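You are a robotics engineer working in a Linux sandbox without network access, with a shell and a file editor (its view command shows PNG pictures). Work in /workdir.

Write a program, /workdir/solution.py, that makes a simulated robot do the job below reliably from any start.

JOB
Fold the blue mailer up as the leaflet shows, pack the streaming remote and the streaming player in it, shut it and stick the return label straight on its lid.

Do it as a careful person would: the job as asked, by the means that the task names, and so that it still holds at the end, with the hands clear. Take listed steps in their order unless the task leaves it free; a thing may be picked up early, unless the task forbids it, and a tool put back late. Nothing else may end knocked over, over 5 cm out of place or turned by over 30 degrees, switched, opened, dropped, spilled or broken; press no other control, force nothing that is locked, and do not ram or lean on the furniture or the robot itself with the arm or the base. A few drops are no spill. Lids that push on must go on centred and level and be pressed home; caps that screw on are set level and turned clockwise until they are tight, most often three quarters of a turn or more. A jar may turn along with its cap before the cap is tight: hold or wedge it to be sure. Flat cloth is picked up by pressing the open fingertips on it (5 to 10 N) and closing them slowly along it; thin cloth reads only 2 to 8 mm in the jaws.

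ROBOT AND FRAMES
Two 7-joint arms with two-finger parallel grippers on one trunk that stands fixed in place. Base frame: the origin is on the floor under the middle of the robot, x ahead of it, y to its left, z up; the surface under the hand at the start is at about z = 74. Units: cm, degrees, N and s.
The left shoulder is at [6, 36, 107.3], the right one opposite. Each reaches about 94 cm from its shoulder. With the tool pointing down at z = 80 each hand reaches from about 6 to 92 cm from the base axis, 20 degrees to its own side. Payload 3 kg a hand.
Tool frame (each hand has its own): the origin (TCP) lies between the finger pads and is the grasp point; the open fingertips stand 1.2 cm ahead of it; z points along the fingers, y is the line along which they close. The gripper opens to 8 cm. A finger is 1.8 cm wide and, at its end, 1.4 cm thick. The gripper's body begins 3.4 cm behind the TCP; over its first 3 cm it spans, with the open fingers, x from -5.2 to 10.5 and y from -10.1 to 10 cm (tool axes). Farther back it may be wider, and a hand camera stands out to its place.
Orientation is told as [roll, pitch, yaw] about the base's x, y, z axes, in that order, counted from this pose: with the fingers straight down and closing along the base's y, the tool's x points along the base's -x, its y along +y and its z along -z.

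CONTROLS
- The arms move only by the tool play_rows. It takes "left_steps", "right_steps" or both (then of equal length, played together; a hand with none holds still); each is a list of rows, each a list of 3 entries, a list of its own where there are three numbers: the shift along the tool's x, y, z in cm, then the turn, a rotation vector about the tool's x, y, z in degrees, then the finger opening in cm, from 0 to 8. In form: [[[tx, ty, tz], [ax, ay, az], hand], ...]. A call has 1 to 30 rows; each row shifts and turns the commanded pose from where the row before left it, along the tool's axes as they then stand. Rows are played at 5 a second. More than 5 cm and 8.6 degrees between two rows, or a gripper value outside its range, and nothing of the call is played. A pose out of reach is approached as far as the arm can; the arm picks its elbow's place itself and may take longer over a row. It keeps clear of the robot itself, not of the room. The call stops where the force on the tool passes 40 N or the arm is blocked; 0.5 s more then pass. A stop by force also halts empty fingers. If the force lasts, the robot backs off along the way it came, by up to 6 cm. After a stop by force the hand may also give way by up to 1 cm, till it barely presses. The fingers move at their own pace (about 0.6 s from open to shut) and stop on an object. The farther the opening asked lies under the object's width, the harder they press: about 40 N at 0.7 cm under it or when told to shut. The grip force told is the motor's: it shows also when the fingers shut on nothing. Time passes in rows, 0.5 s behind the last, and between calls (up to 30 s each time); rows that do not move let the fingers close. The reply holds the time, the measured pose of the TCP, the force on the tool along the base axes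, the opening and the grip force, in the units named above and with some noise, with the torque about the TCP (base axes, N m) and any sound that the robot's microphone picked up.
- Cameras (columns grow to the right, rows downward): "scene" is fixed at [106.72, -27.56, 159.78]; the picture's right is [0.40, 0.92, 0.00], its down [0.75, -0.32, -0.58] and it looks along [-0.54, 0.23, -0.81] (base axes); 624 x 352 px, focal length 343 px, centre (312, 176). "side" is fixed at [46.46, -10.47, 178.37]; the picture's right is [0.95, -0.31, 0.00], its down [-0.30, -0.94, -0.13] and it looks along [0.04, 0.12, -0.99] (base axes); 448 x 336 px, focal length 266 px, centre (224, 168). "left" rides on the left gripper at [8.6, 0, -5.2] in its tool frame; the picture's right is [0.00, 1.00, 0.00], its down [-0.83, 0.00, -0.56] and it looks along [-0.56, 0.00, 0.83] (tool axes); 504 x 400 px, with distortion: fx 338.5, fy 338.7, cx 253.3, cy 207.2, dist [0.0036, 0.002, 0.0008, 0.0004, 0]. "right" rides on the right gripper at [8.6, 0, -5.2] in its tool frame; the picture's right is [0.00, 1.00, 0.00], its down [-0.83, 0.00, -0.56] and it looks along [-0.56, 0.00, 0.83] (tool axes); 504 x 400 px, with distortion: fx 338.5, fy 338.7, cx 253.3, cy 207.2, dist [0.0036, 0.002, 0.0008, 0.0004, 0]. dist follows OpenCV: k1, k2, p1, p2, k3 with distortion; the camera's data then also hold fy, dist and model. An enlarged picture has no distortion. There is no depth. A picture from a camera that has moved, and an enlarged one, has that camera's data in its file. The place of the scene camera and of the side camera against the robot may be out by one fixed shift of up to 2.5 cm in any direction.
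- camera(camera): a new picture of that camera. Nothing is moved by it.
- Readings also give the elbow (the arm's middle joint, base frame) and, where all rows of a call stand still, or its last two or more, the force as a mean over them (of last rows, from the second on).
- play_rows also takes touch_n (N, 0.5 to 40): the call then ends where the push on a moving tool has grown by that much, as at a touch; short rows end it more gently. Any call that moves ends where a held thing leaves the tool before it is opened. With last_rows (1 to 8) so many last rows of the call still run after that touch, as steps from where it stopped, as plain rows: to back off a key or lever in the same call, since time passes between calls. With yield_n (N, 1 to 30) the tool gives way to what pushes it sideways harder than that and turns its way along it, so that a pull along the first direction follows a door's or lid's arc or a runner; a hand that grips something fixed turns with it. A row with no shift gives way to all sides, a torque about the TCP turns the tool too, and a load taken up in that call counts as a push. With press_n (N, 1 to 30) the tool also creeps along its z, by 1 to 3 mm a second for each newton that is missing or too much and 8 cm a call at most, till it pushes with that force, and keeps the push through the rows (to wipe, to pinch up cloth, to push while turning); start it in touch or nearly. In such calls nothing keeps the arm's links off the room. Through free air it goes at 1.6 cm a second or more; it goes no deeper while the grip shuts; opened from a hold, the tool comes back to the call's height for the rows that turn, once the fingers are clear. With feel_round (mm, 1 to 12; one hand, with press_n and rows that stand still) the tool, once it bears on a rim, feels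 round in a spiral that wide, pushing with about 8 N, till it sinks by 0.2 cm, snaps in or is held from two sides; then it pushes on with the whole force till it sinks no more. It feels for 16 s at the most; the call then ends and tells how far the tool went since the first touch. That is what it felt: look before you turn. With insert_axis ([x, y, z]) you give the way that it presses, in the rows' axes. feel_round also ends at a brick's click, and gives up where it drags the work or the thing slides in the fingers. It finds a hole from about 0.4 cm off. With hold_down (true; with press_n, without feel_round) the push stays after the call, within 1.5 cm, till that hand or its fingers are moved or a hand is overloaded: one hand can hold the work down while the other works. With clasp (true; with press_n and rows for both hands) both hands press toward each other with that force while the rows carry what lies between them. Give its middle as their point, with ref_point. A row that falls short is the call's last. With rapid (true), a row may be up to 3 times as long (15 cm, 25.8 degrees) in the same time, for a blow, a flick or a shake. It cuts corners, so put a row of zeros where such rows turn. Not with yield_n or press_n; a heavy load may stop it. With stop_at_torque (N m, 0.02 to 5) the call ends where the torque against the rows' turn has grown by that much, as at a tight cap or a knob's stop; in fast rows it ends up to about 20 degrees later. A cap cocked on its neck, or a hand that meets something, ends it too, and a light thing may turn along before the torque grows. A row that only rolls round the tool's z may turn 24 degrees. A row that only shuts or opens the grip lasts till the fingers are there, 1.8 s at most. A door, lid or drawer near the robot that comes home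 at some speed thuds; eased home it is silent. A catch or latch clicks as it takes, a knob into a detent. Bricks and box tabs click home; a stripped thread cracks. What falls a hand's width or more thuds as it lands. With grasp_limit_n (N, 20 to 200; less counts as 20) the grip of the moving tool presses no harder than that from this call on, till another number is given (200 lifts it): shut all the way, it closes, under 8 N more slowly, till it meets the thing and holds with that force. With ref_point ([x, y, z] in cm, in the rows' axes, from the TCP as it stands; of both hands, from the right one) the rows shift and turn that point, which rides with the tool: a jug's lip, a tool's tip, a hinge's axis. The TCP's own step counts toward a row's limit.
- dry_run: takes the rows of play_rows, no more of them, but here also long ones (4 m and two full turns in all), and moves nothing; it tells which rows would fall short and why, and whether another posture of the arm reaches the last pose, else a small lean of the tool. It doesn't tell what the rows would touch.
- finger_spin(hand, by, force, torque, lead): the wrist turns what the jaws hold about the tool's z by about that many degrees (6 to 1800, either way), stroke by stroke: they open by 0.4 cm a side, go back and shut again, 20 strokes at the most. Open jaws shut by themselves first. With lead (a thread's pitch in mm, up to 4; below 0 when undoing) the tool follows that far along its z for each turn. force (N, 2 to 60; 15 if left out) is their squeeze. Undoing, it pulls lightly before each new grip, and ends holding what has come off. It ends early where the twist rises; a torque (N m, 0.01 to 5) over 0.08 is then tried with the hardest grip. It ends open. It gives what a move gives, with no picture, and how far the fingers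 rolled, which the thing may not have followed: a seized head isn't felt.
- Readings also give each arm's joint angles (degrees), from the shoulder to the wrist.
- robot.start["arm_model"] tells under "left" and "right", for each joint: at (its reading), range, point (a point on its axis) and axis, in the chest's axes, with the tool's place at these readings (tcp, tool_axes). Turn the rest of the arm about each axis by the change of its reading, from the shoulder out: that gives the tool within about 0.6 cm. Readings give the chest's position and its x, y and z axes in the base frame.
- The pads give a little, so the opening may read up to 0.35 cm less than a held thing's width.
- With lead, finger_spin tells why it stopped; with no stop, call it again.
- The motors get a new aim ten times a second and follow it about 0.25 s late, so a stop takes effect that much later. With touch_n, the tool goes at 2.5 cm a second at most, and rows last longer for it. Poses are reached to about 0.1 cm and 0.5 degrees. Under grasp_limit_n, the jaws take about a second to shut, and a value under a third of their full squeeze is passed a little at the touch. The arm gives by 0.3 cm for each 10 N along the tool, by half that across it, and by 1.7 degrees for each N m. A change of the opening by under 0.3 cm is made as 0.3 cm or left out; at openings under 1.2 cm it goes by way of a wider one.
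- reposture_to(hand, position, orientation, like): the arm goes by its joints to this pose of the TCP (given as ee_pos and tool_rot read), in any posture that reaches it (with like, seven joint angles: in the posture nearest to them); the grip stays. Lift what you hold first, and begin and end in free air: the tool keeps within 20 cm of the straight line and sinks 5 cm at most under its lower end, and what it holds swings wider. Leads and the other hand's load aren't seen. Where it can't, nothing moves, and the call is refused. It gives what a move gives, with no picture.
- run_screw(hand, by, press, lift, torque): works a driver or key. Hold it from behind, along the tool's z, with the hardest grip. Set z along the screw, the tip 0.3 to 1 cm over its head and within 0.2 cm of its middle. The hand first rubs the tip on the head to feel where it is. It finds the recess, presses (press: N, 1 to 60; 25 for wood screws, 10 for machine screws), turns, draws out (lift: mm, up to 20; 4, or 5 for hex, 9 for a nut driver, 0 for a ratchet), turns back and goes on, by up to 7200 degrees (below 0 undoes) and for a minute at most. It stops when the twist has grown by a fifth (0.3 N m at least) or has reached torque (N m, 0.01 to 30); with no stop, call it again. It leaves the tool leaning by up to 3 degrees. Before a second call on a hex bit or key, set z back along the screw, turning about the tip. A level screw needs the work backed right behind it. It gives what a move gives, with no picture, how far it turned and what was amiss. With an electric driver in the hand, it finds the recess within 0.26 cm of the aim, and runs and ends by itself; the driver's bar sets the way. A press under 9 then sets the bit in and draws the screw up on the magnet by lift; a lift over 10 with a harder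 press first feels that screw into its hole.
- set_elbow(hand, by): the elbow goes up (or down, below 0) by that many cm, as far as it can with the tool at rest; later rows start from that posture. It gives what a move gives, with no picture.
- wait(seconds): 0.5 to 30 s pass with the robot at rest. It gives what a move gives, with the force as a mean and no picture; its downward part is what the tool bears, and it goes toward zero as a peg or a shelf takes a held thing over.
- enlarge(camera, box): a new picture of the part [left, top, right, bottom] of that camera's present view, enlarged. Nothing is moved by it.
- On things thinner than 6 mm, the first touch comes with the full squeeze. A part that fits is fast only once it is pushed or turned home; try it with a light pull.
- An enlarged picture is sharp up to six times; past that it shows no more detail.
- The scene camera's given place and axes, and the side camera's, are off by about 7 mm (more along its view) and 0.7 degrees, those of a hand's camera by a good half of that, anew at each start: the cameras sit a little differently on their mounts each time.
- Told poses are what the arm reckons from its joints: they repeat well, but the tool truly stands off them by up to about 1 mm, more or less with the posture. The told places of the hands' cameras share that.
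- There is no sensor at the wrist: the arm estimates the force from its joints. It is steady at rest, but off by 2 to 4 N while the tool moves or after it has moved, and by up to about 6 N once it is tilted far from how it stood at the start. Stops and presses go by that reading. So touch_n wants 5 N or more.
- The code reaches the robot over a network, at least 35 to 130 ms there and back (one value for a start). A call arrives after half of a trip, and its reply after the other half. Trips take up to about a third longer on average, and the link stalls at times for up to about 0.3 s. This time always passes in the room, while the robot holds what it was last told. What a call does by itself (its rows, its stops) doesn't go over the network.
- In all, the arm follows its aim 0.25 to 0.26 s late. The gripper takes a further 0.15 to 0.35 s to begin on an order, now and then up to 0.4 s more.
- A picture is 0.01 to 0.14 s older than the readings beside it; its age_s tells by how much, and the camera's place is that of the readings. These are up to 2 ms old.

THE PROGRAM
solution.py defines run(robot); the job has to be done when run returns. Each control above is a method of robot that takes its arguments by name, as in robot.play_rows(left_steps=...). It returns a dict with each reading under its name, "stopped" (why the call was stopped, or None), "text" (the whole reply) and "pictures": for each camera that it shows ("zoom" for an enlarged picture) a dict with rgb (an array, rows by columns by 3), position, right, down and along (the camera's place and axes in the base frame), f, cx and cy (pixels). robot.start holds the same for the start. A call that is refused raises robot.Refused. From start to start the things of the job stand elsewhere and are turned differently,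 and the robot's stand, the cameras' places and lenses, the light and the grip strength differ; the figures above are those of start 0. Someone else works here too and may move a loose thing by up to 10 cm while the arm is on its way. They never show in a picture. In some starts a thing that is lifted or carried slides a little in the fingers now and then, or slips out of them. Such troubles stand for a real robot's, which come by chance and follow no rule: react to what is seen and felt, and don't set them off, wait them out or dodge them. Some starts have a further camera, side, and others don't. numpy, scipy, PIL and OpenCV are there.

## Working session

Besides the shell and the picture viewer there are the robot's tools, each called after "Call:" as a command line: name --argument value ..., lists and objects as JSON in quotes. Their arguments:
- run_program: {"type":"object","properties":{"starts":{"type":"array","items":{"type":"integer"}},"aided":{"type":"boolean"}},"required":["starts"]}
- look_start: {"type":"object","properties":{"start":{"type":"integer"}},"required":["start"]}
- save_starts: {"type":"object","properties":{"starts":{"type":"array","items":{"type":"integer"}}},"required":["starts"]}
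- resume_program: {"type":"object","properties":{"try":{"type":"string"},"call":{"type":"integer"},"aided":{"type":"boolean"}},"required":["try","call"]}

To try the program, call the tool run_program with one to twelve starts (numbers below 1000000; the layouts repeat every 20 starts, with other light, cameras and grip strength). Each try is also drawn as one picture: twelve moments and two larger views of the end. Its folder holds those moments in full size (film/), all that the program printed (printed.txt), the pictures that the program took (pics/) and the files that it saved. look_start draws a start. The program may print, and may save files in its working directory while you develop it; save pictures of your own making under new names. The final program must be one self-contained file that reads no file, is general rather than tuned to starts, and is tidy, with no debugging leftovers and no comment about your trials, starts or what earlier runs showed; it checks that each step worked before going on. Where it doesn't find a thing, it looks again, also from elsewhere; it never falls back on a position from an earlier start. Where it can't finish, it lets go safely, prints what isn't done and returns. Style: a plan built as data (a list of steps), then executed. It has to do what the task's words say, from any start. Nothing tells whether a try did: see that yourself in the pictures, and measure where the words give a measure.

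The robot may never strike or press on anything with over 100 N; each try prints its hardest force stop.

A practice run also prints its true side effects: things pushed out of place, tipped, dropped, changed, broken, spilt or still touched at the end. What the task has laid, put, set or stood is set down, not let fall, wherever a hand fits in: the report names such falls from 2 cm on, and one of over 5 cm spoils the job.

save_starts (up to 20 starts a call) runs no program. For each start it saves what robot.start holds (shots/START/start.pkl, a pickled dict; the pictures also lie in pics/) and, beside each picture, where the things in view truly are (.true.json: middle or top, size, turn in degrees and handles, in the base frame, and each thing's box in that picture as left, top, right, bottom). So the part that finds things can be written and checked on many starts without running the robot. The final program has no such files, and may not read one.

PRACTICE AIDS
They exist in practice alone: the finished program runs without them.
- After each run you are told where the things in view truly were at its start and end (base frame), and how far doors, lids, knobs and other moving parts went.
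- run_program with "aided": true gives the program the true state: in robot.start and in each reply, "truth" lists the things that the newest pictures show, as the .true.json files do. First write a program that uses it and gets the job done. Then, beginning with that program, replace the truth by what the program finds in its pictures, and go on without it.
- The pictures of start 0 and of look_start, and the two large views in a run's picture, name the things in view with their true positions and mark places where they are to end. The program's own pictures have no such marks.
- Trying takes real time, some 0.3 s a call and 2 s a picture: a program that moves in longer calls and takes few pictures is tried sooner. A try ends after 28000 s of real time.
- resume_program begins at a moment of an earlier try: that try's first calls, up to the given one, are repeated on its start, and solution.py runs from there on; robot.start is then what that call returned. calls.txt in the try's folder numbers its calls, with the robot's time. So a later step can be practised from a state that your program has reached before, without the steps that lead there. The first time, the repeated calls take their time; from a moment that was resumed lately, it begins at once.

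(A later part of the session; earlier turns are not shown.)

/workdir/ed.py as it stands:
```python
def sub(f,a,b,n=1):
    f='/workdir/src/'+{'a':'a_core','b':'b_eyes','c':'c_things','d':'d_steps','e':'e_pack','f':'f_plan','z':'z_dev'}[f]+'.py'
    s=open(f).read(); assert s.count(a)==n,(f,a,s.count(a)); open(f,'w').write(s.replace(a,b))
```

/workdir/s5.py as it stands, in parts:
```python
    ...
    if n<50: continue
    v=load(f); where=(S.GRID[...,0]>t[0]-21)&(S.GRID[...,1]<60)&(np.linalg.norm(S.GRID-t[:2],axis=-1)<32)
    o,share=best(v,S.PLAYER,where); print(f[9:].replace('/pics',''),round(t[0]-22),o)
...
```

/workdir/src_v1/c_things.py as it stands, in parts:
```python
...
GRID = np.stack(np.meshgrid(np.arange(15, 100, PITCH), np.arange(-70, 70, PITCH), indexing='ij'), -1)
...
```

View /workdir/v/a.png

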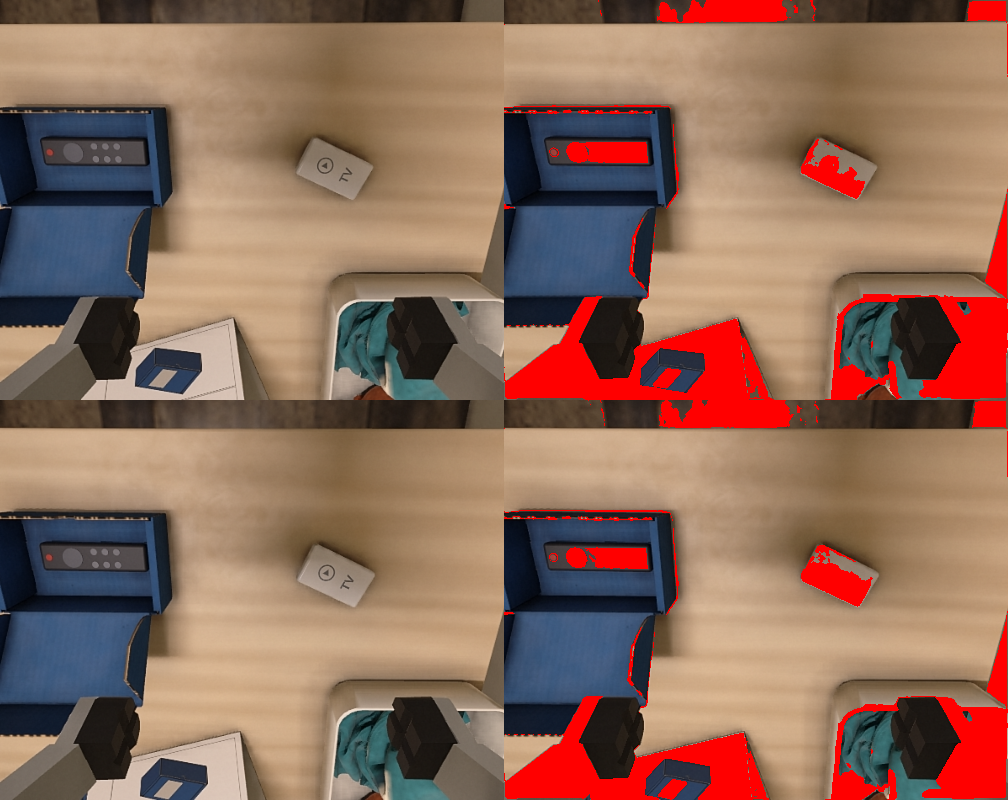

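```bash
cd /workdir && python3 - <<'E'
from ed import sub
sub('d', """        over_table = (GRID[..., 0] > self.edge + 1) & (GRID[..., 1] < self.end - 1)
""", """        over_table = (GRID[..., 0] > self.edge + 1) & (GRID[..., 0] < self.edge + WORK_DEPTH) & (GRID[..., 1] < self.end - 1)
""")
E
grep -n "^LEFT_LIMIT" src/d_steps.py
sed -i 's/^\(LEFT_LIMIT.*\)$/\1\nWORK_DEPTH = 40                 # of the table, from its near edge; the leaflet stands beyond it/' src/d_steps.py && sed -n 1,20p src/d_steps.py
sed -i 's/(S.GRID\[...,0\]>t\[0\]-21)&/(S.GRID[...,0]>t[0]-21)\&(S.GRID[...,0]<t[0]+18)\&/' s5.py && timeout 550 python3 s5.py
```

```text
11:LEFT_LIMIT = 37     # the hands fold to the right of this y; the things to pack wait beyond it


# ---------------------------------------------------------------- handling the mailer
# Places on the mailer are told in its own frame: u toward the lid, v to the left, z up from the table.

FINGER = 0.9        # half a finger's width
PAD = 1.8           # length of a finger's pad
RIM = 6.06          # height of the lid's hinge
DOUBLE = 0.95       # thickness of a locked side wall
LOCKED = {'outer': 90.0, 'top': 80.0, 'inner': 100.0, 'front ear': 90.0, 'back ear': 90.0}
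LEFT_LIMIT = 37     # the hands fold to the right of this y; the things to pack wait beyond it
WORK_DEPTH = 40                 # of the table, from its near edge; the leaflet stands beyond it
HIGH, UPRIGHT = (6.0, 3.8, 29), (3.1, 3.8, 0)                # holds on the front wall: along, height, lean
CORNER = vec(-2.9, 6.3, 6.35), ori(-44, 30, 134), 6.0        # a fingertip each on the front and the side wall
SIDE_TOP = vec(-3.4, 8.9, 6.6), rot(Y, -15) @ ori(-90, 30, 90), 0.0
ASIDE = vec(-3.9, 8.7, 6.85), ori(-90, 45, 90), 0.0          # on the side wall, clear of the closing lid


def through(*knots, pitch):
    """Rows of numbers that run through the knots, in steps of at most `pitch` in each column."""
start1002/062_left.png 35 [(0.97, [64, 20]), (0.47, [38, 57])]
start103/062_left.png 40 [(1.0, [68, 30]), (0.53, [56, 11])]
start204/065_left.png 41 [(0.98, [66, 21]), (0.51, [46, 58])]
start305/065_left.png 40 [(0.81, [68, 28]), (0.46, [60, 23])]
start406/062_left.png 46 [(0.98, [76, 21]), (0.5, [65, 56])]
start510/062_left.png 26 [(0.99, [52, 26]), (0.24, [64, 52])]
start611/062_left.png 31 [(0.99, [60, 18]), (0.52, [38, 58])]
start713/062_left.png 36 [(0.99, [63, 31]), (0.59, [56, 9])]
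start814/062_left.png 41 [(1.0, [70, 33]), (0.59, [44, 13])]
start919/062_left.png 45 [(0.98, [76, 23]), (0.53, [61, 5])]
start1100/062_left.png 41 [(1.0, [64, 33]), (0.28, [53, 18])]
start1201/063_left.png 31 [(0.99, [55, 36]), (0.25, [68, 53])]
start1201/078_left.png 31 [(1.0, [62, 36]), (0.26, [68, 53])]
start1307/062_left.png 41 [(0.99, [68, 20]), (0.26, [77, 45])]
start1408/062_left.png 41 [(0.93, [64, 17]), (0.49, [52, 60])]
start1509/062_left.png 35 [(0.99, [67, 30]), (0.52, [46, 6])]
start1612/063_left.png 36 [(0.98, [65, 24]), (0.51, [42, 58])]
start1715/064_left.png 35 [(0.98, [66, 33]), (0.61, [51, 6])]
start1715/551_left.png 35 [(0.94, [52, 39]), (0.42, [56, 11])]
start1816/062_left.png 30 [(0.99, [55, 21]), (0.52, [38, 58])]
start1917/062_left.png 26 [(0.99, [53, 30]), (0.29, [63, 45])]
start2018/062_left.png 41 [(0.99, [71, 27]), (0.58, [69, 2])]
start2110/062_left.png 26 [(1.0, [52, 27]), (0.24, [63, 53])]
start2209/063_left.png 36 [(0.99, [66, 30]), (0.24, [73, 52])]
start2209/535_left.png 35 [(1.0, [53, 34]), (0.26, [72, 52])]
start2317/064_left.png 26 [(0.99, [53, 30]), (0.23, [62, 10])]
start2416/062_left.png 30 [(0.99, [55, 20]), (0.45, [47, 59])]
start2503/062_left.png 41 [(0.99, [68, 30]), (0.59, [69, 13])]
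start2503/531_left.png 41 [(0.63, [57, 42]), (0.5, [56, 13])]
start2503/554_left.png 40 [(0.83, [57, 42]), (0.48, [56, 13])]
start2604/062_left.png 41 [(0.98, [67, 21]), (0.52, [48, 58])]
start2705/063_left.png 41 [(1.0, [68, 28]), (0.26, [78, 53])]
start2705/515_left.png 41 [(0.65, [60, 44]), (0.34, [48, 30])]
start2806/062_left.png 46 [(0.98, [76, 21]), (0.49, [48, 58])]
start2911/062_left.png 30 [(0.96, [60, 17]), (0.5, [33, 58])]
start3013/062_left.png 36 [(0.99, [62, 31]), (0.5, [57, 12])]
start3114/062_left.png 41 [(1.0, [69, 34]), (0.57, [52, 6])]
start3219/062_left.png 46 [(0.99, [76, 22]), (0.23, [84, 53])]
```

```bash
cd /workdir && sed -i 's/^WORK_DEPTH = 40 .*/WORK_DEPTH = 40     # from the near edge of the table; the leaflet stands beyond it/' src/d_steps.py && ./mk final && cp solution.py final_v4.py && diff final_v3.py final_v4.py
```

```text
599a600
> WORK_DEPTH = 40     # from the near edge of the table; the leaflet stands beyond it
721c722
<         over_table = (GRID[..., 0] > self.edge + 1) & (GRID[..., 1] < self.end - 1)
---
>         over_table = (GRID[..., 0] > self.edge + 1) & (GRID[..., 0] < self.edge + WORK_DEPTH) & (GRID[..., 1] < self.end - 1)
```

Call:
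run_program --starts '[3300,3401,3502,3603,3707,3808,3910,4012,4115,4218]'

```text
start 3300: the program ran to its end; ended at 1386 s after 595 calls; force stops 1, the hardest at 40 N; side effects: none; picture: runs/111_start3300/film.png
truly, at the start (base frame, cm): blue mailer middle [52.8, 6.0, 74.1], turned -70.0 degrees; streaming remote middle [54.1, 37.2, 74.8], turned 170.0 degrees; blue mailer inside top [53.1, 6.1, 74.3], turned -70.0 degrees; streaming player middle [64.4, 33.2, 74.8], turned 165.0 degrees; return label middle [64.3, -33.9, 81.5], turned -85.0 degrees; blue mailer left inner wall middle [46.2, 23.6, 74.1], turned to 0.0 degrees (shut 90.0, open 0.0); blue mailer left wall top middle [47.3, 20.6, 74.1], turned to 0.0 degrees (shut 90.0, open 0.0); blue mailer left back ear middle [56.5, 19.5, 74.1], turned to 0.0 degrees (shut 90.0, open 0.0); blue mailer left outer wall middle [48.5, 17.5, 74.1], turned to -0.0 degrees (shut 90.0, open 0.0); blue mailer left lid wing middle [64.7, 21.5, 74.1], turned to 0.0 degrees (shut 90.0, open 0.0); blue mailer right inner wall middle [59.3, -11.6, 74.1], turned to 0.0 degrees (shut 90.0, open 0.0); blue mailer right wall top middle [58.2, -8.6, 74.1], turned to 0.0 degrees (shut 90.0, open 0.0); blue mailer right outer wall middle [57.0, -5.5, 74.1], turned to -0.0 degrees (shut 90.0, open 0.0); blue mailer left front ear middle [41.1, 13.8, 74.1], turned to -0.0 degrees (shut 90.0, open 0.0); blue mailer right front ear middle [49.0, -7.5, 74.1], turned to -0.0 degrees (shut 90.0, open 0.0); blue mailer right back ear middle [64.4, -1.8, 74.1], turned to 0.0 degrees (shut 90.0, open 0.0)
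truly, at the end (base frame, cm): blue mailer middle [55.4, 4.8, 74.1], turned -90.0 degrees; streaming remote middle [55.2, 5.2, 75.1], turned 180.0 degrees; blue mailer inside top [55.8, 4.8, 74.3], turned -90.0 degrees; streaming player middle [55.3, 5.7, 76.7], turned 180.0 degrees; return label middle [55.2, 2.5, 80.0], turned -90.0 degrees; bottom letter boxes door middle [74.7, -60.6, 107.0], turned to 0.0 degrees (shut 0.0, open 105.0); label feeder middle [68.3, -33.6, 77.7], turned -85.0 degrees; blue mailer left wall top middle [55.4, 13.8, 80.1], turned to 81.9 degrees (shut 90.0, open 0.0); blue mailer left outer wall middle [55.4, 14.2, 77.1], turned to 89.6 degrees (shut 90.0, open 0.0); blue mailer left front ear middle [52.3, 13.8, 77.0], turned to 89.5 degrees (shut 90.0, open 0.0); blue mailer left lid wing middle [55.5, 12.9, 77.7], turned to 92.8 degrees (shut 90.0, open 0.0); blue mailer left inner wall middle [55.4, 13.4, 77.2], turned to 97.3 degrees (shut 90.0, open 0.0); blue mailer left back ear middle [58.3, 13.8, 76.9], turned to 89.5 degrees (shut 90.0, open 0.0)
truly, parts that move: blue mailer left inner wall turns from 90 (shut) to 0 (open) degrees: 0 at the start, 0 to 106.7 on the way, 97.3 at the end; blue mailer left wall top turns from 90 (shut) to 0 (open) degrees: 0 at the start, -0.2 to 99.5 on the way, 81.9 at the end; blue mailer left back ear turns from 90 (shut) to 0 (open) degrees: 0 at the start, -2.5 to 160.2 on the way, 89.5 at the end; blue mailer left outer wall turns from 90 (shut) to 0 (open) degrees: -0 at the start, -0.1 to 90.5 on the way, 89.6 at the end; blue mailer left lid wing turns from 90 (shut) to 0 (open) degrees: 0 at the start, 0 to 172 on the way, 92.8 at the end; blue mailer right inner wall turns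 from 90 (shut) to 0 (open) degrees: 0 at the start, 0 to 111.7 on the way, 96.9 at the end; blue mailer right wall top turns from 90 (shut) to 0 (open) degrees: 0 at the start, 0 to 99.2 on the way, 82.3 at the end; blue mailer right outer wall turns from 90 (shut) to 0 (open) degrees: -0 at the start, -0 to 93.8 on the way, 89.6 at the end
The mailer is folded, packed, shut and labelled.

start 3401: the program ran to its end; ended at 1385 s after 608 calls; force stops 3, the hardest at 40 N; side effects: none; picture: runs/111_start3401/film.png
truly, at the start (base frame, cm): blue mailer middle [44.9, 0.5, 74.1], turned -106.0 degrees; streaming remote middle [42.2, 32.7, 74.8], turned -138.0 degrees; blue mailer inside top [45.3, 0.4, 74.3], turned -106.0 degrees; streaming player middle [54.8, 36.5, 74.8], turned -20.0 degrees; return label middle [51.5, -31.8, 81.5], turned -64.0 degrees; label feeder middle [55.1, -30.0, 77.7], turned -64.0 degrees; blue mailer right lid wing middle [58.1, -13.9, 74.1], turned to 0.0 degrees (shut 90.0, open 0.0); blue mailer tuck flap middle [68.4, -6.0, 74.1], turned to -0.0 degrees (shut 90.0, open 0.0); blue mailer right back ear middle [49.8, -12.6, 74.1], turned to 0.0 degrees (shut 90.0, open 0.0); blue mailer lid middle [60.9, -3.9, 74.1], turned to -0.0 degrees (shut 90.0, open 0.0); mailer leaflet middle [85.4, -2.2, 87.3], turned -86.0 degrees; blue mailer back wall middle [53.0, -1.7, 74.1], turned to -0.0 degrees (shut 90.0, open 0.0); blue mailer left inner wall middle [49.9, 18.6, 74.1], turned to 0.0 degrees (shut 90.0, open 0.0); network plug middle [66.6, -43.8, 74.6], turned 90.0 degrees; blue mailer right wall top middle [40.7, -14.5, 74.1], turned to 0.0 degrees (shut 90.0, open 0.0); blue mailer right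 outer wall middle [41.6, -11.3, 74.1], turned to -0.0 degrees (shut 90.0, open 0.0)
truly, at the end (base frame, cm): blue mailer middle [55.3, 10.0, 74.1], turned -89.0 degrees; streaming remote middle [54.8, 10.2, 75.1], turned -179.0 degrees; blue mailer inside top [55.7, 10.0, 74.3], turned -89.0 degrees; streaming player middle [55.1, 10.2, 76.7], turned 0.0 degrees; return label middle [55.4, 7.9, 80.0], turned -88.0 degrees; bottom letter boxes door middle [64.7, -60.6, 107.0], turned to 0.0 degrees (shut 0.0, open 105.0); label feeder middle [55.1, -30.0, 77.7], turned -64.0 degrees; blue mailer left wall top middle [55.2, 19.0, 80.0], turned to 91.8 degrees (shut 90.0, open 0.0); blue mailer left outer wall middle [55.2, 19.3, 77.1], turned to 89.5 degrees (shut 90.0, open 0.0); blue mailer left front ear middle [52.2, 18.9, 77.0], turned to 89.5 degrees (shut 90.0, open 0.0); blue mailer left lid wing middle [55.3, 18.1, 77.7], turned to 92.0 degrees (shut 90.0, open 0.0); blue mailer left inner wall middle [55.2, 18.6, 77.1], turned to 87.5 degrees (shut 90.0, open 0.0); blue mailer left back ear middle [58.2, 19.0, 76.9], turned to 89.5 degrees (shut 90.0, open 0.0); network plug middle [66.6, -43.8, 74.6], turned 90.0 degrees; blue mailer lid middle [55.4, 10.0, 79.8], turned to 91.5 degrees (shut 90.0, open 0.0); network plug middle [66.6, -48.2, 74.6], turned 90.0 degrees
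truly, parts that move: blue mailer right lid wing turns from 90 (shut) to 0 (open) degrees: 0 at the start, -5.8 to 172 on the way, 91.5 at the end; blue mailer tuck flap turns from 90 (shut) to 0 (open) degrees: -0 at the start, -1.3 to 118.2 on the way, 88.1 at the end; blue mailer right back ear turns from 90 (shut) to 0 (open) degrees: 0 at the start, -1.2 to 166.8 on the way, 89.5 at the end; blue mailer lid turns from 90 (shut) to 0 (open) degrees: -0 at the start, -100.9 to 91.5 on the way, 91.5 at the end; blue mailer back wall turns from 90 (shut) to 0 (open) degrees: -0 at the start, -0.4 to 122.2 on the way, 91 at the end; blue mailer left inner wall turns from 90 (shut) to 0 (open) degrees: 0 at the start, 0 to 108 on the way, 87.5 at the end; blue mailer right wall top turns from 90 (shut) to 0 (open) degrees: 0 at the start, -0.2 to 98.2 on the way, 86.5 at the end; blue mailer right outer wall turns from 90 (shut) to 0 (open) degrees: -0 at the start, -0 to 93.8 on the way, 89.5 at the end
The mailer is folded, packed, shut and labelled.

start 3502: the program ran to its end; ended at 1351 s after 598 calls; force stops 4, the hardest at 40 N; side effects: none; picture: runs/111_start3502/film.png
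truly, at the start (base frame, cm): blue mailer middle [47.0, -14.4, 74.1], turned -114.0 degrees; streaming remote middle [47.8, 19.7, 74.8], turned -15.0 degrees; blue mailer inside top [47.3, -14.5, 74.3], turned -114.0 degrees; streaming player middle [64.2, 20.4, 74.8], turned 121.0 degrees; return label middle [50.6, -45.5, 81.5], turned -94.0 degrees; label feeder middle [54.6, -45.8, 77.7], turned -94.0 degrees; blue mailer right lid wing middle [57.8, -30.6, 74.1], turned to 0.0 degrees (shut 90.0, open 0.0); blue mailer right back ear middle [49.8, -28.1, 74.1], turned to 0.0 degrees (shut 90.0, open 0.0); blue mailer lid middle [62.0, -21.2, 74.1], turned to -0.0 degrees (shut 90.0, open 0.0); blue mailer tuck flap middle [69.2, -24.4, 74.1], turned to -0.0 degrees (shut 90.0, open 0.0); blue mailer left inner wall middle [54.7, 2.8, 74.1], turned to 0.0 degrees (shut 90.0, open 0.0); blue mailer right wall top middle [40.6, -28.6, 74.1], turned to 0.0 degrees (shut 90.0, open 0.0); blue mailer right inner wall middle [39.2, -31.5, 74.1], turned to 0.0 degrees (shut 90.0, open 0.0); blue mailer left wall top middle [53.4, -0.1, 74.1], turned to 0.0 degrees (shut 90.0, open 0.0); blue mailer right outer wall middle [41.9, -25.6, 74.1], turned to -0.0 degrees (shut 90.0, open 0.0); blue mailer back wall middle [54.6, -17.8, 74.1], turned to -0.0 degrees (shut 90.0, open 0.0)
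truly, at the end (base frame, cm): blue mailer middle [55.9, -0.7, 74.1], turned -88.0 degrees; streaming remote middle [55.7, -0.5, 75.1], turned 2.0 degrees; blue mailer inside top [56.3, -0.7, 74.3], turned -88.0 degrees; streaming player middle [55.8, -0.2, 76.7], turned -178.0 degrees; return label middle [55.8, -2.6, 80.0], turned -87.0 degrees; label feeder middle [54.6, -45.8, 77.7], turned -94.0 degrees; blue mailer right wall top middle [56.3, -9.7, 80.1], turned to 81.8 degrees (shut 90.0, open 0.0); blue mailer left wall top middle [55.6, 8.3, 80.0], turned to 91.2 degrees (shut 90.0, open 0.0); teal t-shirt middle [78.0, 38.3, 78.1], its own corners (two of the hem, then the upper outer ends) [[84.4, 38.3, 74.6], [78.3, 38.1, 74.6], [74.5, 47.7, 74.6], [83.0, 30.2, 74.6]], the middle of its top edge [70.4, 41.2, 75.1], 18% lying open; blue mailer right front ear middle [53.2, -9.8, 77.0], turned to 89.5 degrees (shut 90.0, open 0.0); bottom letter boxes door middle [69.7, -75.6, 107.0], turned to 0.0 degrees (shut 0.0, open 105.0); blue mailer right outer wall middle [56.3, -10.0, 77.1], turned to 89.6 degrees (shut 90.0, open 0.0); blue mailer right lid wing middle [56.3, -8.8, 77.7], turned to 91.3 degrees (shut 90.0, open 0.0); blue mailer right inner wall middle [56.2, -9.3, 77.2], turned to 97.5 degrees (shut 90.0, open 0.0)
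truly, parts that move: blue mailer right lid wing turns from 90 (shut) to 0 (open) degrees: 0 at the start, -4 to 172 on the way, 91.3 at the end; blue mailer right back ear turns from 90 (shut) to 0 (open) degrees: 0 at the start, -1.2 to 166.9 on the way, 89.5 at the end; blue mailer lid turns from 90 (shut) to 0 (open) degrees: -0 at the start, -99.4 to 91.5 on the way, 91.5 at the end; blue mailer tuck flap turns from 90 (shut) to 0 (open) degrees: -0 at the start, -1.3 to 120.9 on the way, 88.1 at the end; blue mailer left inner wall turns from 90 (shut) to 0 (open) degrees: 0 at the start, 0 to 107 on the way, 88.1 at the end; blue mailer right wall top turns from 90 (shut) to 0 (open) degrees: 0 at the start, 0 to 99.2 on the way, 81.8 at the end; blue mailer right inner wall turns from 90 (shut) to 0 (open) degrees: 0 at the start, 0 to 112.3 on the way, 97.5 at the end; blue mailer left wall top turns from 90 (shut) to 0 (open) degrees: 0 at the start, -0.3 to 99.5 on the way, 91.2 at the end
The mailer is folded, packed, shut and labelled.

start 3603: the program ran to its end; ended at 1408 s after 616 calls; force stops 0; side effects: none; picture: runs/111_start3603/film.png
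truly, at the start (base frame, cm): blue mailer middle [55.6, 0.8, 74.1], turned -84.0 degrees; streaming remote middle [54.1, 37.5, 74.8], turned 101.0 degrees; blue mailer inside top [56.0, 0.9, 74.3], turned -84.0 degrees; streaming player middle [68.0, 29.6, 74.8], turned 149.0 degrees; return label middle [56.8, -30.2, 81.5], turned -67.0 degrees; label feeder middle [60.5, -28.6, 77.7], turned -67.0 degrees; blue mailer right inner wall middle [57.7, -17.9, 74.1], turned to 0.0 degrees (shut 90.0, open 0.0); blue mailer right wall top middle [57.3, -14.7, 74.1], turned to 0.0 degrees (shut 90.0, open 0.0); blue mailer right outer wall middle [57.0, -11.4, 74.1], turned to -0.0 degrees (shut 90.0, open 0.0); blue mailer right back ear middle [65.0, -9.6, 74.1], turned to 0.0 degrees (shut 90.0, open 0.0); blue mailer left inner wall middle [53.5, 19.5, 74.1], turned to 0.0 degrees (shut 90.0, open 0.0); blue mailer left wall top middle [53.9, 16.3, 74.1], turned to 0.0 degrees (shut 90.0, open 0.0); blue mailer right front ear middle [48.7, -11.4, 74.1], turned to -0.0 degrees (shut 90.0, open 0.0); blue mailer right lid wing middle [73.3, -7.6, 74.1], turned to 0.0 degrees (shut 90.0, open 0.0); blue mailer left outer wall middle [54.3, 13.1, 74.1], turned to -0.0 degrees (shut 90.0, open 0.0); blue mailer left back ear middle [62.5, 13.0, 74.1], turned to 0.0 degrees (shut 90.0, open 0.0)
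truly, at the end (base frame, cm): blue mailer middle [55.0, 11.3, 74.1], turned -91.0 degrees; streaming remote middle [54.8, 11.7, 75.1], turned 179.0 degrees; blue mailer inside top [55.4, 11.3, 74.3], turned -91.0 degrees; streaming player middle [54.9, 12.1, 76.7], turned 179.0 degrees; return label middle [55.0, 9.1, 80.0], turned -91.0 degrees; bottom letter boxes door middle [74.7, -60.6, 107.0], turned to 0.0 degrees (shut 0.0, open 105.0); blue mailer left wall top middle [55.1, 20.3, 80.0], turned to 91.6 degrees (shut 90.0, open 0.0); label feeder middle [60.5, -28.6, 77.7], turned -67.0 degrees; blue mailer left front ear middle [52.1, 20.3, 77.0], turned to 89.5 degrees (shut 90.0, open 0.0); blue mailer left outer wall middle [55.1, 20.6, 77.1], turned to 89.5 degrees (shut 90.0, open 0.0); blue mailer left lid wing middle [55.2, 19.4, 77.7], turned to 92.7 degrees (shut 90.0, open 0.0); blue mailer left inner wall middle [55.1, 19.9, 77.1], turned to 87.7 degrees (shut 90.0, open 0.0); blue mailer left back ear middle [58.1, 20.2, 76.9], turned to 89.5 degrees (shut 90.0, open 0.0); blue mailer lid middle [55.1, 11.3, 79.8], turned to 91.5 degrees (shut 90.0, open 0.0); blue mailer front wall middle [49.6, 11.3, 77.1], turned to 89.4 degrees (shut 90.0, open 0.0); blue mailer tuck flap middle [49.9, 11.3, 77.0], turned to 88.1 degrees (shut 90.0, open 0.0)
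truly, parts that move: blue mailer right inner wall turns from 90 (shut) to 0 (open) degrees: 0 at the start, 0 to 110.1 on the way, 91.4 at the end; blue mailer right wall top turns from 90 (shut) to 0 (open) degrees: 0 at the start, 0 to 99.5 on the way, 87.9 at the end; blue mailer right outer wall turns from 90 (shut) to 0 (open) degrees: -0 at the start, -0 to 94 on the way, 89.5 at the end; blue mailer right back ear turns from 90 (shut) to 0 (open) degrees: 0 at the start, -1.3 to 166.4 on the way, 89.5 at the end; blue mailer left inner wall turns from 90 (shut) to 0 (open) degrees: 0 at the start, 0 to 108.7 on the way, 87.7 at the end; blue mailer left wall top turns from 90 (shut) to 0 (open) degrees: 0 at the start, -0.2 to 99.4 on the way, 91.6 at the end; blue mailer right front ear turns from 90 (shut) to 0 (open) degrees: -0 at the start, -48.4 to 167.9 on the way, 89.5 at the end; blue mailer right lid wing turns from 90 (shut) to 0 (open) degrees: 0 at the start, -7 to 172 on the way, 92 at the end
crease the front wall: the crease front stands at 145 degrees
The mailer is folded, packed, shut and labelled.

start 3707: the program ran to its end; ended at 1405 s after 613 calls; force stops 1, the hardest at 40 N; side effects: none; picture: runs/111_start3707/film.png
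truly, at the start (base frame, cm): blue mailer middle [53.7, -3.8, 74.1], turned -103.0 degrees; streaming remote middle [53.0, 31.2, 74.8], turned 104.0 degrees; blue mailer inside top [54.1, -3.9, 74.3], turned -103.0 degrees; streaming player middle [68.0, 20.5, 74.8], turned -133.0 degrees; return label middle [64.4, -38.8, 81.5], turned -74.0 degrees; label feeder middle [68.3, -37.6, 77.7], turned -74.0 degrees; blue mailer right inner wall middle [49.4, -22.1, 74.1], turned to 0.0 degrees (shut 90.0, open 0.0); blue mailer right wall top middle [50.1, -18.9, 74.1], turned to 0.0 degrees (shut 90.0, open 0.0); blue mailer right back ear middle [59.1, -16.7, 74.1], turned to 0.0 degrees (shut 90.0, open 0.0); blue mailer right outer wall middle [50.9, -15.7, 74.1], turned to -0.0 degrees (shut 90.0, open 0.0); blue mailer right lid wing middle [67.5, -17.7, 74.1], turned to 0.0 degrees (shut 90.0, open 0.0); blue mailer right front ear middle [43.1, -12.9, 74.1], turned to -0.0 degrees (shut 90.0, open 0.0); blue mailer left inner wall middle [58.1, 14.5, 74.1], turned to 0.0 degrees (shut 90.0, open 0.0); blue mailer left wall top middle [57.3, 11.4, 74.1], turned to 0.0 degrees (shut 90.0, open 0.0); blue mailer back wall middle [61.9, -5.7, 74.1], turned to -0.0 degrees (shut 90.0, open 0.0); blue mailer left outer wall middle [56.6, 8.2, 74.1], turned to -0.0 degrees (shut 90.0, open 0.0)
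truly, at the end (base frame, cm): blue mailer middle [55.1, 1.8, 74.1], turned -91.0 degrees; streaming remote middle [54.9, 1.9, 75.1], turned 179.0 degrees; blue mailer inside top [55.5, 1.8, 74.3], turned -91.0 degrees; streaming player middle [55.1, 2.5, 76.7], turned 179.0 degrees; return label middle [55.1, -0.2, 80.0], turned -90.0 degrees; bottom letter boxes door middle [74.7, -65.6, 107.0], turned to 0.0 degrees (shut 0.0, open 105.0); label feeder middle [68.3, -37.6, 77.7], turned -74.0 degrees; blue mailer left wall top middle [55.3, 10.8, 80.1], turned to 85.4 degrees (shut 90.0, open 0.0); blue mailer left outer wall middle [55.3, 11.1, 77.1], turned to 89.5 degrees (shut 90.0, open 0.0); blue mailer left front ear middle [52.3, 10.8, 77.0], turned to 89.5 degrees (shut 90.0, open 0.0); blue mailer right wall top middle [55.0, -7.2, 80.1], turned to 85.5 degrees (shut 90.0, open 0.0); blue mailer left lid wing middle [55.4, 9.9, 77.7], turned to 92.9 degrees (shut 90.0, open 0.0); blue mailer left inner wall middle [55.3, 10.4, 77.2], turned to 93.8 degrees (shut 90.0, open 0.0); blue mailer left back ear middle [58.3, 10.7, 76.9], turned to 89.5 degrees (shut 90.0, open 0.0)
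truly, parts that move: blue mailer right inner wall turns from 90 (shut) to 0 (open) degrees: 0 at the start, 0 to 110.5 on the way, 93.7 at the end; blue mailer right wall top turns from 90 (shut) to 0 (open) degrees: 0 at the start, 0 to 99 on the way, 85.5 at the end; blue mailer right back ear turns from 90 (shut) to 0 (open) degrees: 0 at the start, -1.3 to 169 on the way, 89.5 at the end; blue mailer right outer wall turns from 90 (shut) to 0 (open) degrees: -0 at the start, -0 to 94.6 on the way, 89.5 at the end; blue mailer right lid wing turns from 90 (shut) to 0 (open) degrees: 0 at the start, -4.2 to 172 on the way, 92.6 at the end; blue mailer right front ear turns from 90 (shut) to 0 (open) degrees: -0 at the start, -30.8 to 167.1 on the way, 89.5 at the end; blue mailer left inner wall turns from 90 (shut) to 0 (open) degrees: 0 at the start, 0 to 104.5 on the way, 93.8 at the end; blue mailer left wall top turns from 90 (shut) to 0 (open) degrees: 0 at the start, -0.2 to 99.4 on the way, 85.4 at the end
set the remote aside: the remote is not in the fingers
The mailer is folded, packed, shut and labelled.

start 3808: the program ran to its end; ended at 1313 s after 578 calls; force stops 1, the hardest at 40 N; side effects: none; picture: runs/111_start3808/film.png
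truly, at the start (base frame, cm): blue mailer middle [57.3, -11.6, 74.1], turned -51.0 degrees; streaming remote middle [54.0, 29.2, 74.8], turned -96.0 degrees; blue mailer inside top [57.6, -11.4, 74.3], turned -51.0 degrees; streaming player middle [64.3, 16.0, 74.8], turned -5.0 degrees; return label middle [63.4, -43.9, 81.5], turned -93.0 degrees; blue mailer front wall middle [50.8, -16.8, 74.1], turned to 0.0 degrees (shut 90.0, open 0.0); blue mailer right front ear middle [58.0, -25.6, 74.1], turned to -0.0 degrees (shut 90.0, open 0.0); blue mailer left lid wing middle [63.7, 6.8, 74.1], turned to 0.0 degrees (shut 90.0, open 0.0); blue mailer left back ear middle [56.6, 2.4, 74.1], turned to 0.0 degrees (shut 90.0, open 0.0); blue mailer left front ear middle [43.8, -7.9, 74.1], turned to -0.0 degrees (shut 90.0, open 0.0); blue mailer left inner wall middle [45.5, 3.1, 74.1], turned to 0.0 degrees (shut 90.0, open 0.0); blue mailer right outer wall middle [65.0, -21.2, 74.1], turned to -0.0 degrees (shut 90.0, open 0.0); blue mailer left wall top middle [47.5, 0.5, 74.1], turned to 0.0 degrees (shut 90.0, open 0.0); blue mailer left outer wall middle [49.6, -2.0, 74.1], turned to -0.0 degrees (shut 90.0, open 0.0); blue mailer right wall top middle [67.0, -23.8, 74.1], turned to 0.0 degrees (shut 90.0, open 0.0); blue mailer lid middle [70.2, -1.3, 74.1], turned to -0.0 degrees (shut 90.0, open 0.0)
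truly, at the end (base frame, cm): blue mailer middle [54.8, -0.2, 74.1], turned -89.0 degrees; streaming remote middle [54.8, 1.0, 75.1], turned -179.0 degrees; blue mailer inside top [55.2, -0.2, 74.3], turned -89.0 degrees; streaming player middle [54.8, 0.1, 76.7], turned 0.0 degrees; return label middle [54.8, -2.3, 80.0], turned -89.0 degrees; label feeder middle [67.4, -44.1, 77.7], turned -93.0 degrees; blue mailer right wall top middle [54.9, -9.2, 80.1], turned to 85.0 degrees (shut 90.0, open 0.0); bottom letter boxes door middle [74.7, -70.6, 107.0], turned to 0.0 degrees (shut 0.0, open 105.0); blue mailer left wall top middle [54.8, 8.8, 80.1], turned to 84.3 degrees (shut 90.0, open 0.0); blue mailer right outer wall middle [54.9, -9.5, 77.1], turned to 89.5 degrees (shut 90.0, open 0.0); blue mailer right front ear middle [51.9, -9.2, 77.0], turned to 89.5 degrees (shut 90.0, open 0.0); blue mailer left outer wall middle [54.8, 9.2, 77.1], turned to 89.6 degrees (shut 90.0, open 0.0); blue mailer right lid wing middle [55.0, -8.3, 77.7], turned to 91.8 degrees (shut 90.0, open 0.0); blue mailer right inner wall middle [54.9, -8.8, 77.2], turned to 94.3 degrees (shut 90.0, open 0.0); blue mailer left front ear middle [51.7, 8.8, 77.0], turned to 89.5 degrees (shut 90.0, open 0.0); blue mailer left lid wing middle [54.9, 8.0, 77.7], turned to 91.1 degrees (shut 90.0, open 0.0)
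truly, parts that move: blue mailer front wall turns from 90 (shut) to 0 (open) degrees: 0 at the start, 0 to 152.1 on the way, 89.4 at the end; blue mailer right front ear turns from 90 (shut) to 0 (open) degrees: -0 at the start, -36.1 to 166.4 on the way, 89.5 at the end; blue mailer left lid wing turns from 90 (shut) to 0 (open) degrees: 0 at the start, 0 to 172 on the way, 91.1 at the end; blue mailer left back ear turns from 90 (shut) to 0 (open) degrees: 0 at the start, -1.9 to 161.8 on the way, 89.5 at the end; blue mailer left front ear turns from 90 (shut) to 0 (open) degrees: -0 at the start, -36.1 to 168.3 on the way, 89.5 at the end; blue mailer left inner wall turns from 90 (shut) to 0 (open) degrees: 0 at the start, 0 to 108.5 on the way, 94.9 at the end; blue mailer right outer wall turns from 90 (shut) to 0 (open) degrees: -0 at the start, -0 to 93.4 on the way, 89.5 at the end; blue mailer left wall top turns from 90 (shut) to 0 (open) degrees: 0 at the start, -0.2 to 99.4 on the way, 84.3 at the end
The mailer is folded, packed, shut and labelled.

start 3910: the program ran to its end; ended at 1398 s after 617 calls; force stops 3, the hardest at 40 N; side effects: none; picture: runs/111_start3910/film.png
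truly, at the start (base frame, cm): blue mailer middle [43.6, -6.7, 74.1], turned -123.0 degrees; streaming remote middle [37.6, 30.4, 74.8], turned 104.0 degrees; blue mailer inside top [43.9, -6.9, 74.3], turned -123.0 degrees; streaming player middle [52.0, 26.8, 74.8], turned -85.0 degrees; return label middle [46.1, -36.0, 81.5], turned -105.0 degrees; blue mailer right back ear middle [44.4, -20.7, 74.1], turned to 0.0 degrees (shut 90.0, open 0.0); blue mailer right lid wing middle [52.0, -24.4, 74.1], turned to 0.0 degrees (shut 90.0, open 0.0); label feeder middle [50.0, -37.1, 77.7], turned -105.0 degrees; blue mailer back wall middle [50.6, -11.2, 74.1], turned to -0.0 degrees (shut 90.0, open 0.0); blue mailer lid middle [57.5, -15.7, 74.1], turned to -0.0 degrees (shut 90.0, open 0.0); blue mailer right outer wall middle [37.0, -17.1, 74.1], turned to -0.0 degrees (shut 90.0, open 0.0); blue mailer right wall top middle [35.2, -19.8, 74.1], turned to 0.0 degrees (shut 90.0, open 0.0); blue mailer tuck flap middle [64.1, -19.9, 74.1], turned to -0.0 degrees (shut 90.0, open 0.0); blue mailer right inner wall middle [33.4, -22.6, 74.1], turned to 0.0 degrees (shut 90.0, open 0.0); blue mailer left inner wall middle [53.8, 9.1, 74.1], turned to 0.0 degrees (shut 90.0, open 0.0); blue mailer left lid wing middle [63.2, -7.0, 74.1], turned to 0.0 degrees (shut 90.0, open 0.0)
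truly, at the end (base frame, cm): blue mailer middle [52.4, 2.6, 74.1], turned -91.0 degrees; blue mailer inside top [52.8, 2.6, 74.3], turned -91.0 degrees; return label middle [52.0, 0.6, 80.0], turned -91.0 degrees; bottom letter boxes door middle [59.7, -60.6, 107.0], turned to 0.0 degrees (shut 0.0, open 105.0); label feeder middle [50.0, -37.1, 77.7], turned -105.0 degrees; network plug middle [61.6, -43.8, 74.6], turned 90.0 degrees; blue mailer left wall top middle [52.5, 11.6, 80.0], turned to 93.5 degrees (shut 90.0, open 0.0); network plug middle [61.6, -48.2, 74.6], turned 90.0 degrees; teal t-shirt middle [68.0, 53.3, 78.1], its own corners (two of the hem, then the upper outer ends) [[74.4, 53.3, 74.6], [68.3, 53.0, 74.6], [64.5, 62.7, 74.6], [73.0, 45.2, 74.6]], the middle of its top edge [60.5, 56.2, 75.1], 18% lying open; blue mailer left outer wall middle [52.5, 12.0, 77.1], turned to 89.5 degrees (shut 90.0, open 0.0); blue mailer left front ear middle [49.4, 11.7, 77.0], turned to 89.5 degrees (shut 90.0, open 0.0); blue mailer left lid wing middle [52.6, 10.7, 77.7], turned to 92.8 degrees (shut 90.0, open 0.0); power plug middle [61.8, -53.8, 74.5], turned 90.0 degrees; blue mailer left inner wall middle [52.5, 11.3, 77.1], turned to 85.8 degrees (shut 90.0, open 0.0); blue mailer left back ear middle [55.5, 11.6, 76.9], turned to 89.5 degrees (shut 90.0, open 0.0); blue mailer right wall top middle [52.3, -6.4, 80.1], turned to 84.4 degrees (shut 90.0, open 0.0)
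truly, parts that move: blue mailer right back ear turns from 90 (shut) to 0 (open) degrees: 0 at the start, -1.2 to 167.3 on the way, 89.5 at the end; blue mailer right lid wing turns from 90 (shut) to 0 (open) degrees: 0 at the start, -4.3 to 172 on the way, 91.5 at the end; blue mailer back wall turns from 90 (shut) to 0 (open) degrees: -0 at the start, -0.3 to 126 on the way, 91 at the end; blue mailer lid turns from 90 (shut) to 0 (open) degrees: -0 at the start, -99.6 to 91.5 on the way, 91.5 at the end; blue mailer right outer wall turns from 90 (shut) to 0 (open) degrees: -0 at the start, -0 to 93.3 on the way, 89.6 at the end; blue mailer right wall top turns from 90 (shut) to 0 (open) degrees: 0 at the start, 0 to 96.4 on the way, 84.4 at the end; blue mailer tuck flap turns from 90 (shut) to 0 (open) degrees: -0 at the start, -1.2 to 118.6 on the way, 88.1 at the end; blue mailer right inner wall turns from 90 (shut) to 0 (open) degrees: 0 at the start, 0 to 112.6 on the way, 94.9 at the end
The mailer is folded, packed, shut and labelled.

start 4012: the program ran to its end; ended at 1372 s after 595 calls; force stops 4, the hardest at 43 N; side effects: none; picture: runs/111_start4012/film.png
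truly, at the start (base frame, cm): blue mailer middle [55.3, -5.3, 74.1], turned -87.0 degrees; streaming remote middle [47.3, 25.4, 74.8], turned -68.0 degrees; blue mailer inside top [55.7, -5.3, 74.3], turned -87.0 degrees; streaming player middle [65.1, 24.0, 74.8], turned -109.0 degrees; return label middle [59.4, -44.0, 81.5], turned -78.0 degrees; blue mailer left inner wall middle [54.3, 13.5, 74.1], turned to 0.0 degrees (shut 90.0, open 0.0); blue mailer left wall top middle [54.5, 10.2, 74.1], turned to 0.0 degrees (shut 90.0, open 0.0); blue mailer left outer wall middle [54.7, 6.9, 74.1], turned to -0.0 degrees (shut 90.0, open 0.0); blue mailer left back ear middle [62.9, 6.4, 74.1], turned to 0.0 degrees (shut 90.0, open 0.0); blue mailer left front ear middle [46.5, 5.6, 74.1], turned to -0.0 degrees (shut 90.0, open 0.0); blue mailer right inner wall middle [56.2, -24.1, 74.1], turned to 0.0 degrees (shut 90.0, open 0.0); blue mailer right wall top middle [56.1, -20.9, 74.1], turned to 0.0 degrees (shut 90.0, open 0.0); blue mailer right outer wall middle [55.9, -17.6, 74.1], turned to -0.0 degrees (shut 90.0, open 0.0); blue mailer right back ear middle [64.1, -16.3, 74.1], turned to 0.0 degrees (shut 90.0, open 0.0); blue mailer left lid wing middle [71.3, 5.8, 74.1], turned to 0.0 degrees (shut 90.0, open 0.0); blue mailer right front ear middle [47.7, -17.1, 74.1], turned to -0.0 degrees (shut 90.0, open 0.0)
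truly, at the end (base frame, cm): blue mailer middle [55.6, -0.4, 74.1], turned -91.0 degrees; blue mailer inside top [56.0, -0.4, 74.3], turned -91.0 degrees; streaming player middle [55.5, 0.6, 76.7], turned 179.0 degrees; return label middle [55.2, -2.6, 80.0], turned -91.0 degrees; label feeder middle [63.4, -43.1, 77.7], turned -78.0 degrees; blue mailer right wall top middle [55.4, -9.4, 80.1], turned to 83.5 degrees (shut 90.0, open 0.0); blue mailer left wall top middle [55.7, 8.6, 80.1], turned to 84.6 degrees (shut 90.0, open 0.0); blue mailer right outer wall middle [55.4, -9.8, 77.1], turned to 89.6 degrees (shut 90.0, open 0.0); blue mailer right front ear middle [52.4, -9.4, 77.0], turned to 89.5 degrees (shut 90.0, open 0.0); teal t-shirt middle [78.0, 43.3, 78.1], its own corners (two of the hem, then the upper outer ends) [[84.4, 43.3, 74.6], [78.3, 43.1, 74.6], [74.5, 52.7, 74.6], [83.0, 35.2, 74.6]], the middle of its top edge [70.4, 46.2, 75.1], 18% lying open; blue mailer right inner wall middle [55.4, -9.0, 77.2], turned to 95.8 degrees (shut 90.0, open 0.0); blue mailer right lid wing middle [55.5, -8.5, 77.7], turned to 92.8 degrees (shut 90.0, open 0.0); blue mailer left outer wall middle [55.7, 8.9, 77.1], turned to 89.6 degrees (shut 90.0, open 0.0); blue mailer left front ear middle [52.6, 8.6, 77.0], turned to 89.5 degrees (shut 90.0, open 0.0)
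truly, parts that move: blue mailer left inner wall turns from 90 (shut) to 0 (open) degrees: 0 at the start, 0 to 112.2 on the way, 94.7 at the end; blue mailer left wall top turns from 90 (shut) to 0 (open) degrees: 0 at the start, -0.2 to 98.8 on the way, 84.6 at the end; blue mailer left outer wall turns from 90 (shut) to 0 (open) degrees: -0 at the start, -0 to 90.5 on the way, 89.6 at the end; blue mailer left back ear turns from 90 (shut) to 0 (open) degrees: 0 at the start, -4.6 to 162.1 on the way, 89.5 at the end; blue mailer left front ear turns from 90 (shut) to 0 (open) degrees: -0 at the start, -38.1 to 167 on the way, 89.5 at the end; blue mailer right inner wall turns from 90 (shut) to 0 (open) degrees: 0 at the start, 0 to 111.7 on the way, 95.8 at the end; blue mailer right wall top turns from 90 (shut) to 0 (open) degrees: 0 at the start, 0 to 98.2 on the way, 83.5 at the end; blue mailer right outer wall turns from 90 (shut) to 0 (open) degrees: -0 at the start, -0 to 93.3 on the way, 89.6 at the end
The mailer is folded, packed, shut and labelled.

start 4115: the program ran to its end; ended at 1373 s after 606 calls; force stops 2, the hardest at 40 N; side effects: none; picture: runs/111_start4115/film.png
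truly, at the start (base frame, cm): blue mailer middle [55.8, -1.7, 74.1], turned -49.0 degrees; streaming remote middle [53.1, 38.0, 74.8], turned -94.0 degrees; blue mailer inside top [56.1, -1.4, 74.3], turned -49.0 degrees; streaming player middle [66.1, 33.1, 74.8], turned -21.0 degrees; return label middle [57.3, -29.0, 81.5], turned -105.0 degrees; label feeder middle [61.2, -30.1, 77.7], turned -105.0 degrees; blue mailer right front ear middle [57.0, -15.6, 74.1], turned to -0.0 degrees (shut 90.0, open 0.0); blue mailer right outer wall middle [63.8, -11.0, 74.1], turned to -0.0 degrees (shut 90.0, open 0.0); blue mailer right wall top middle [65.9, -13.5, 74.1], turned to 0.0 degrees (shut 90.0, open 0.0); blue mailer right inner wall middle [68.0, -15.9, 74.1], turned to 0.0 degrees (shut 90.0, open 0.0); blue mailer front wall middle [49.5, -7.1, 74.1], turned to 0.0 degrees (shut 90.0, open 0.0); blue mailer left lid wing middle [61.6, 17.0, 74.1], turned to 0.0 degrees (shut 90.0, open 0.0); blue mailer right back ear middle [69.4, -4.9, 74.1], turned to 0.0 degrees (shut 90.0, open 0.0); blue mailer left back ear middle [54.6, 12.3, 74.1], turned to 0.0 degrees (shut 90.0, open 0.0); blue mailer tuck flap middle [74.2, 14.2, 74.1], turned to -0.0 degrees (shut 90.0, open 0.0); blue mailer back wall middle [62.1, 3.8, 74.1], turned to -0.0 degrees (shut 90.0, open 0.0)
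truly, at the end (base frame, cm): blue mailer middle [56.2, 9.9, 74.1], turned -90.0 degrees; streaming remote middle [55.9, 10.1, 75.1], turned -180.0 degrees; blue mailer inside top [56.6, 9.9, 74.3], turned -90.0 degrees; streaming player middle [56.2, 10.2, 76.7], turned 0.0 degrees; return label middle [56.1, 8.0, 80.0], turned -89.0 degrees; label feeder middle [61.2, -30.1, 77.7], turned -105.0 degrees; blue mailer left wall top middle [56.2, 18.9, 80.1], turned to 88.4 degrees (shut 90.0, open 0.0); blue mailer left front ear middle [53.1, 18.9, 77.0], turned to 89.5 degrees (shut 90.0, open 0.0); blue mailer left outer wall middle [56.2, 19.3, 77.1], turned to 89.5 degrees (shut 90.0, open 0.0); blue mailer left lid wing middle [56.3, 18.0, 77.7], turned to 92.1 degrees (shut 90.0, open 0.0); blue mailer left inner wall middle [56.2, 18.6, 77.2], turned to 90.9 degrees (shut 90.0, open 0.0); blue mailer left back ear middle [59.1, 18.9, 76.9], turned to 89.5 degrees (shut 90.0, open 0.0); blue mailer lid middle [56.3, 9.9, 79.8], turned to 91.5 degrees (shut 90.0, open 0.0); network plug middle [71.6, -43.8, 74.6], turned 90.0 degrees; blue mailer front wall middle [50.8, 9.9, 77.1], turned to 89.4 degrees (shut 90.0, open 0.0); blue mailer tuck flap middle [51.1, 9.9, 77.0], turned to 88.1 degrees (shut 90.0, open 0.0)
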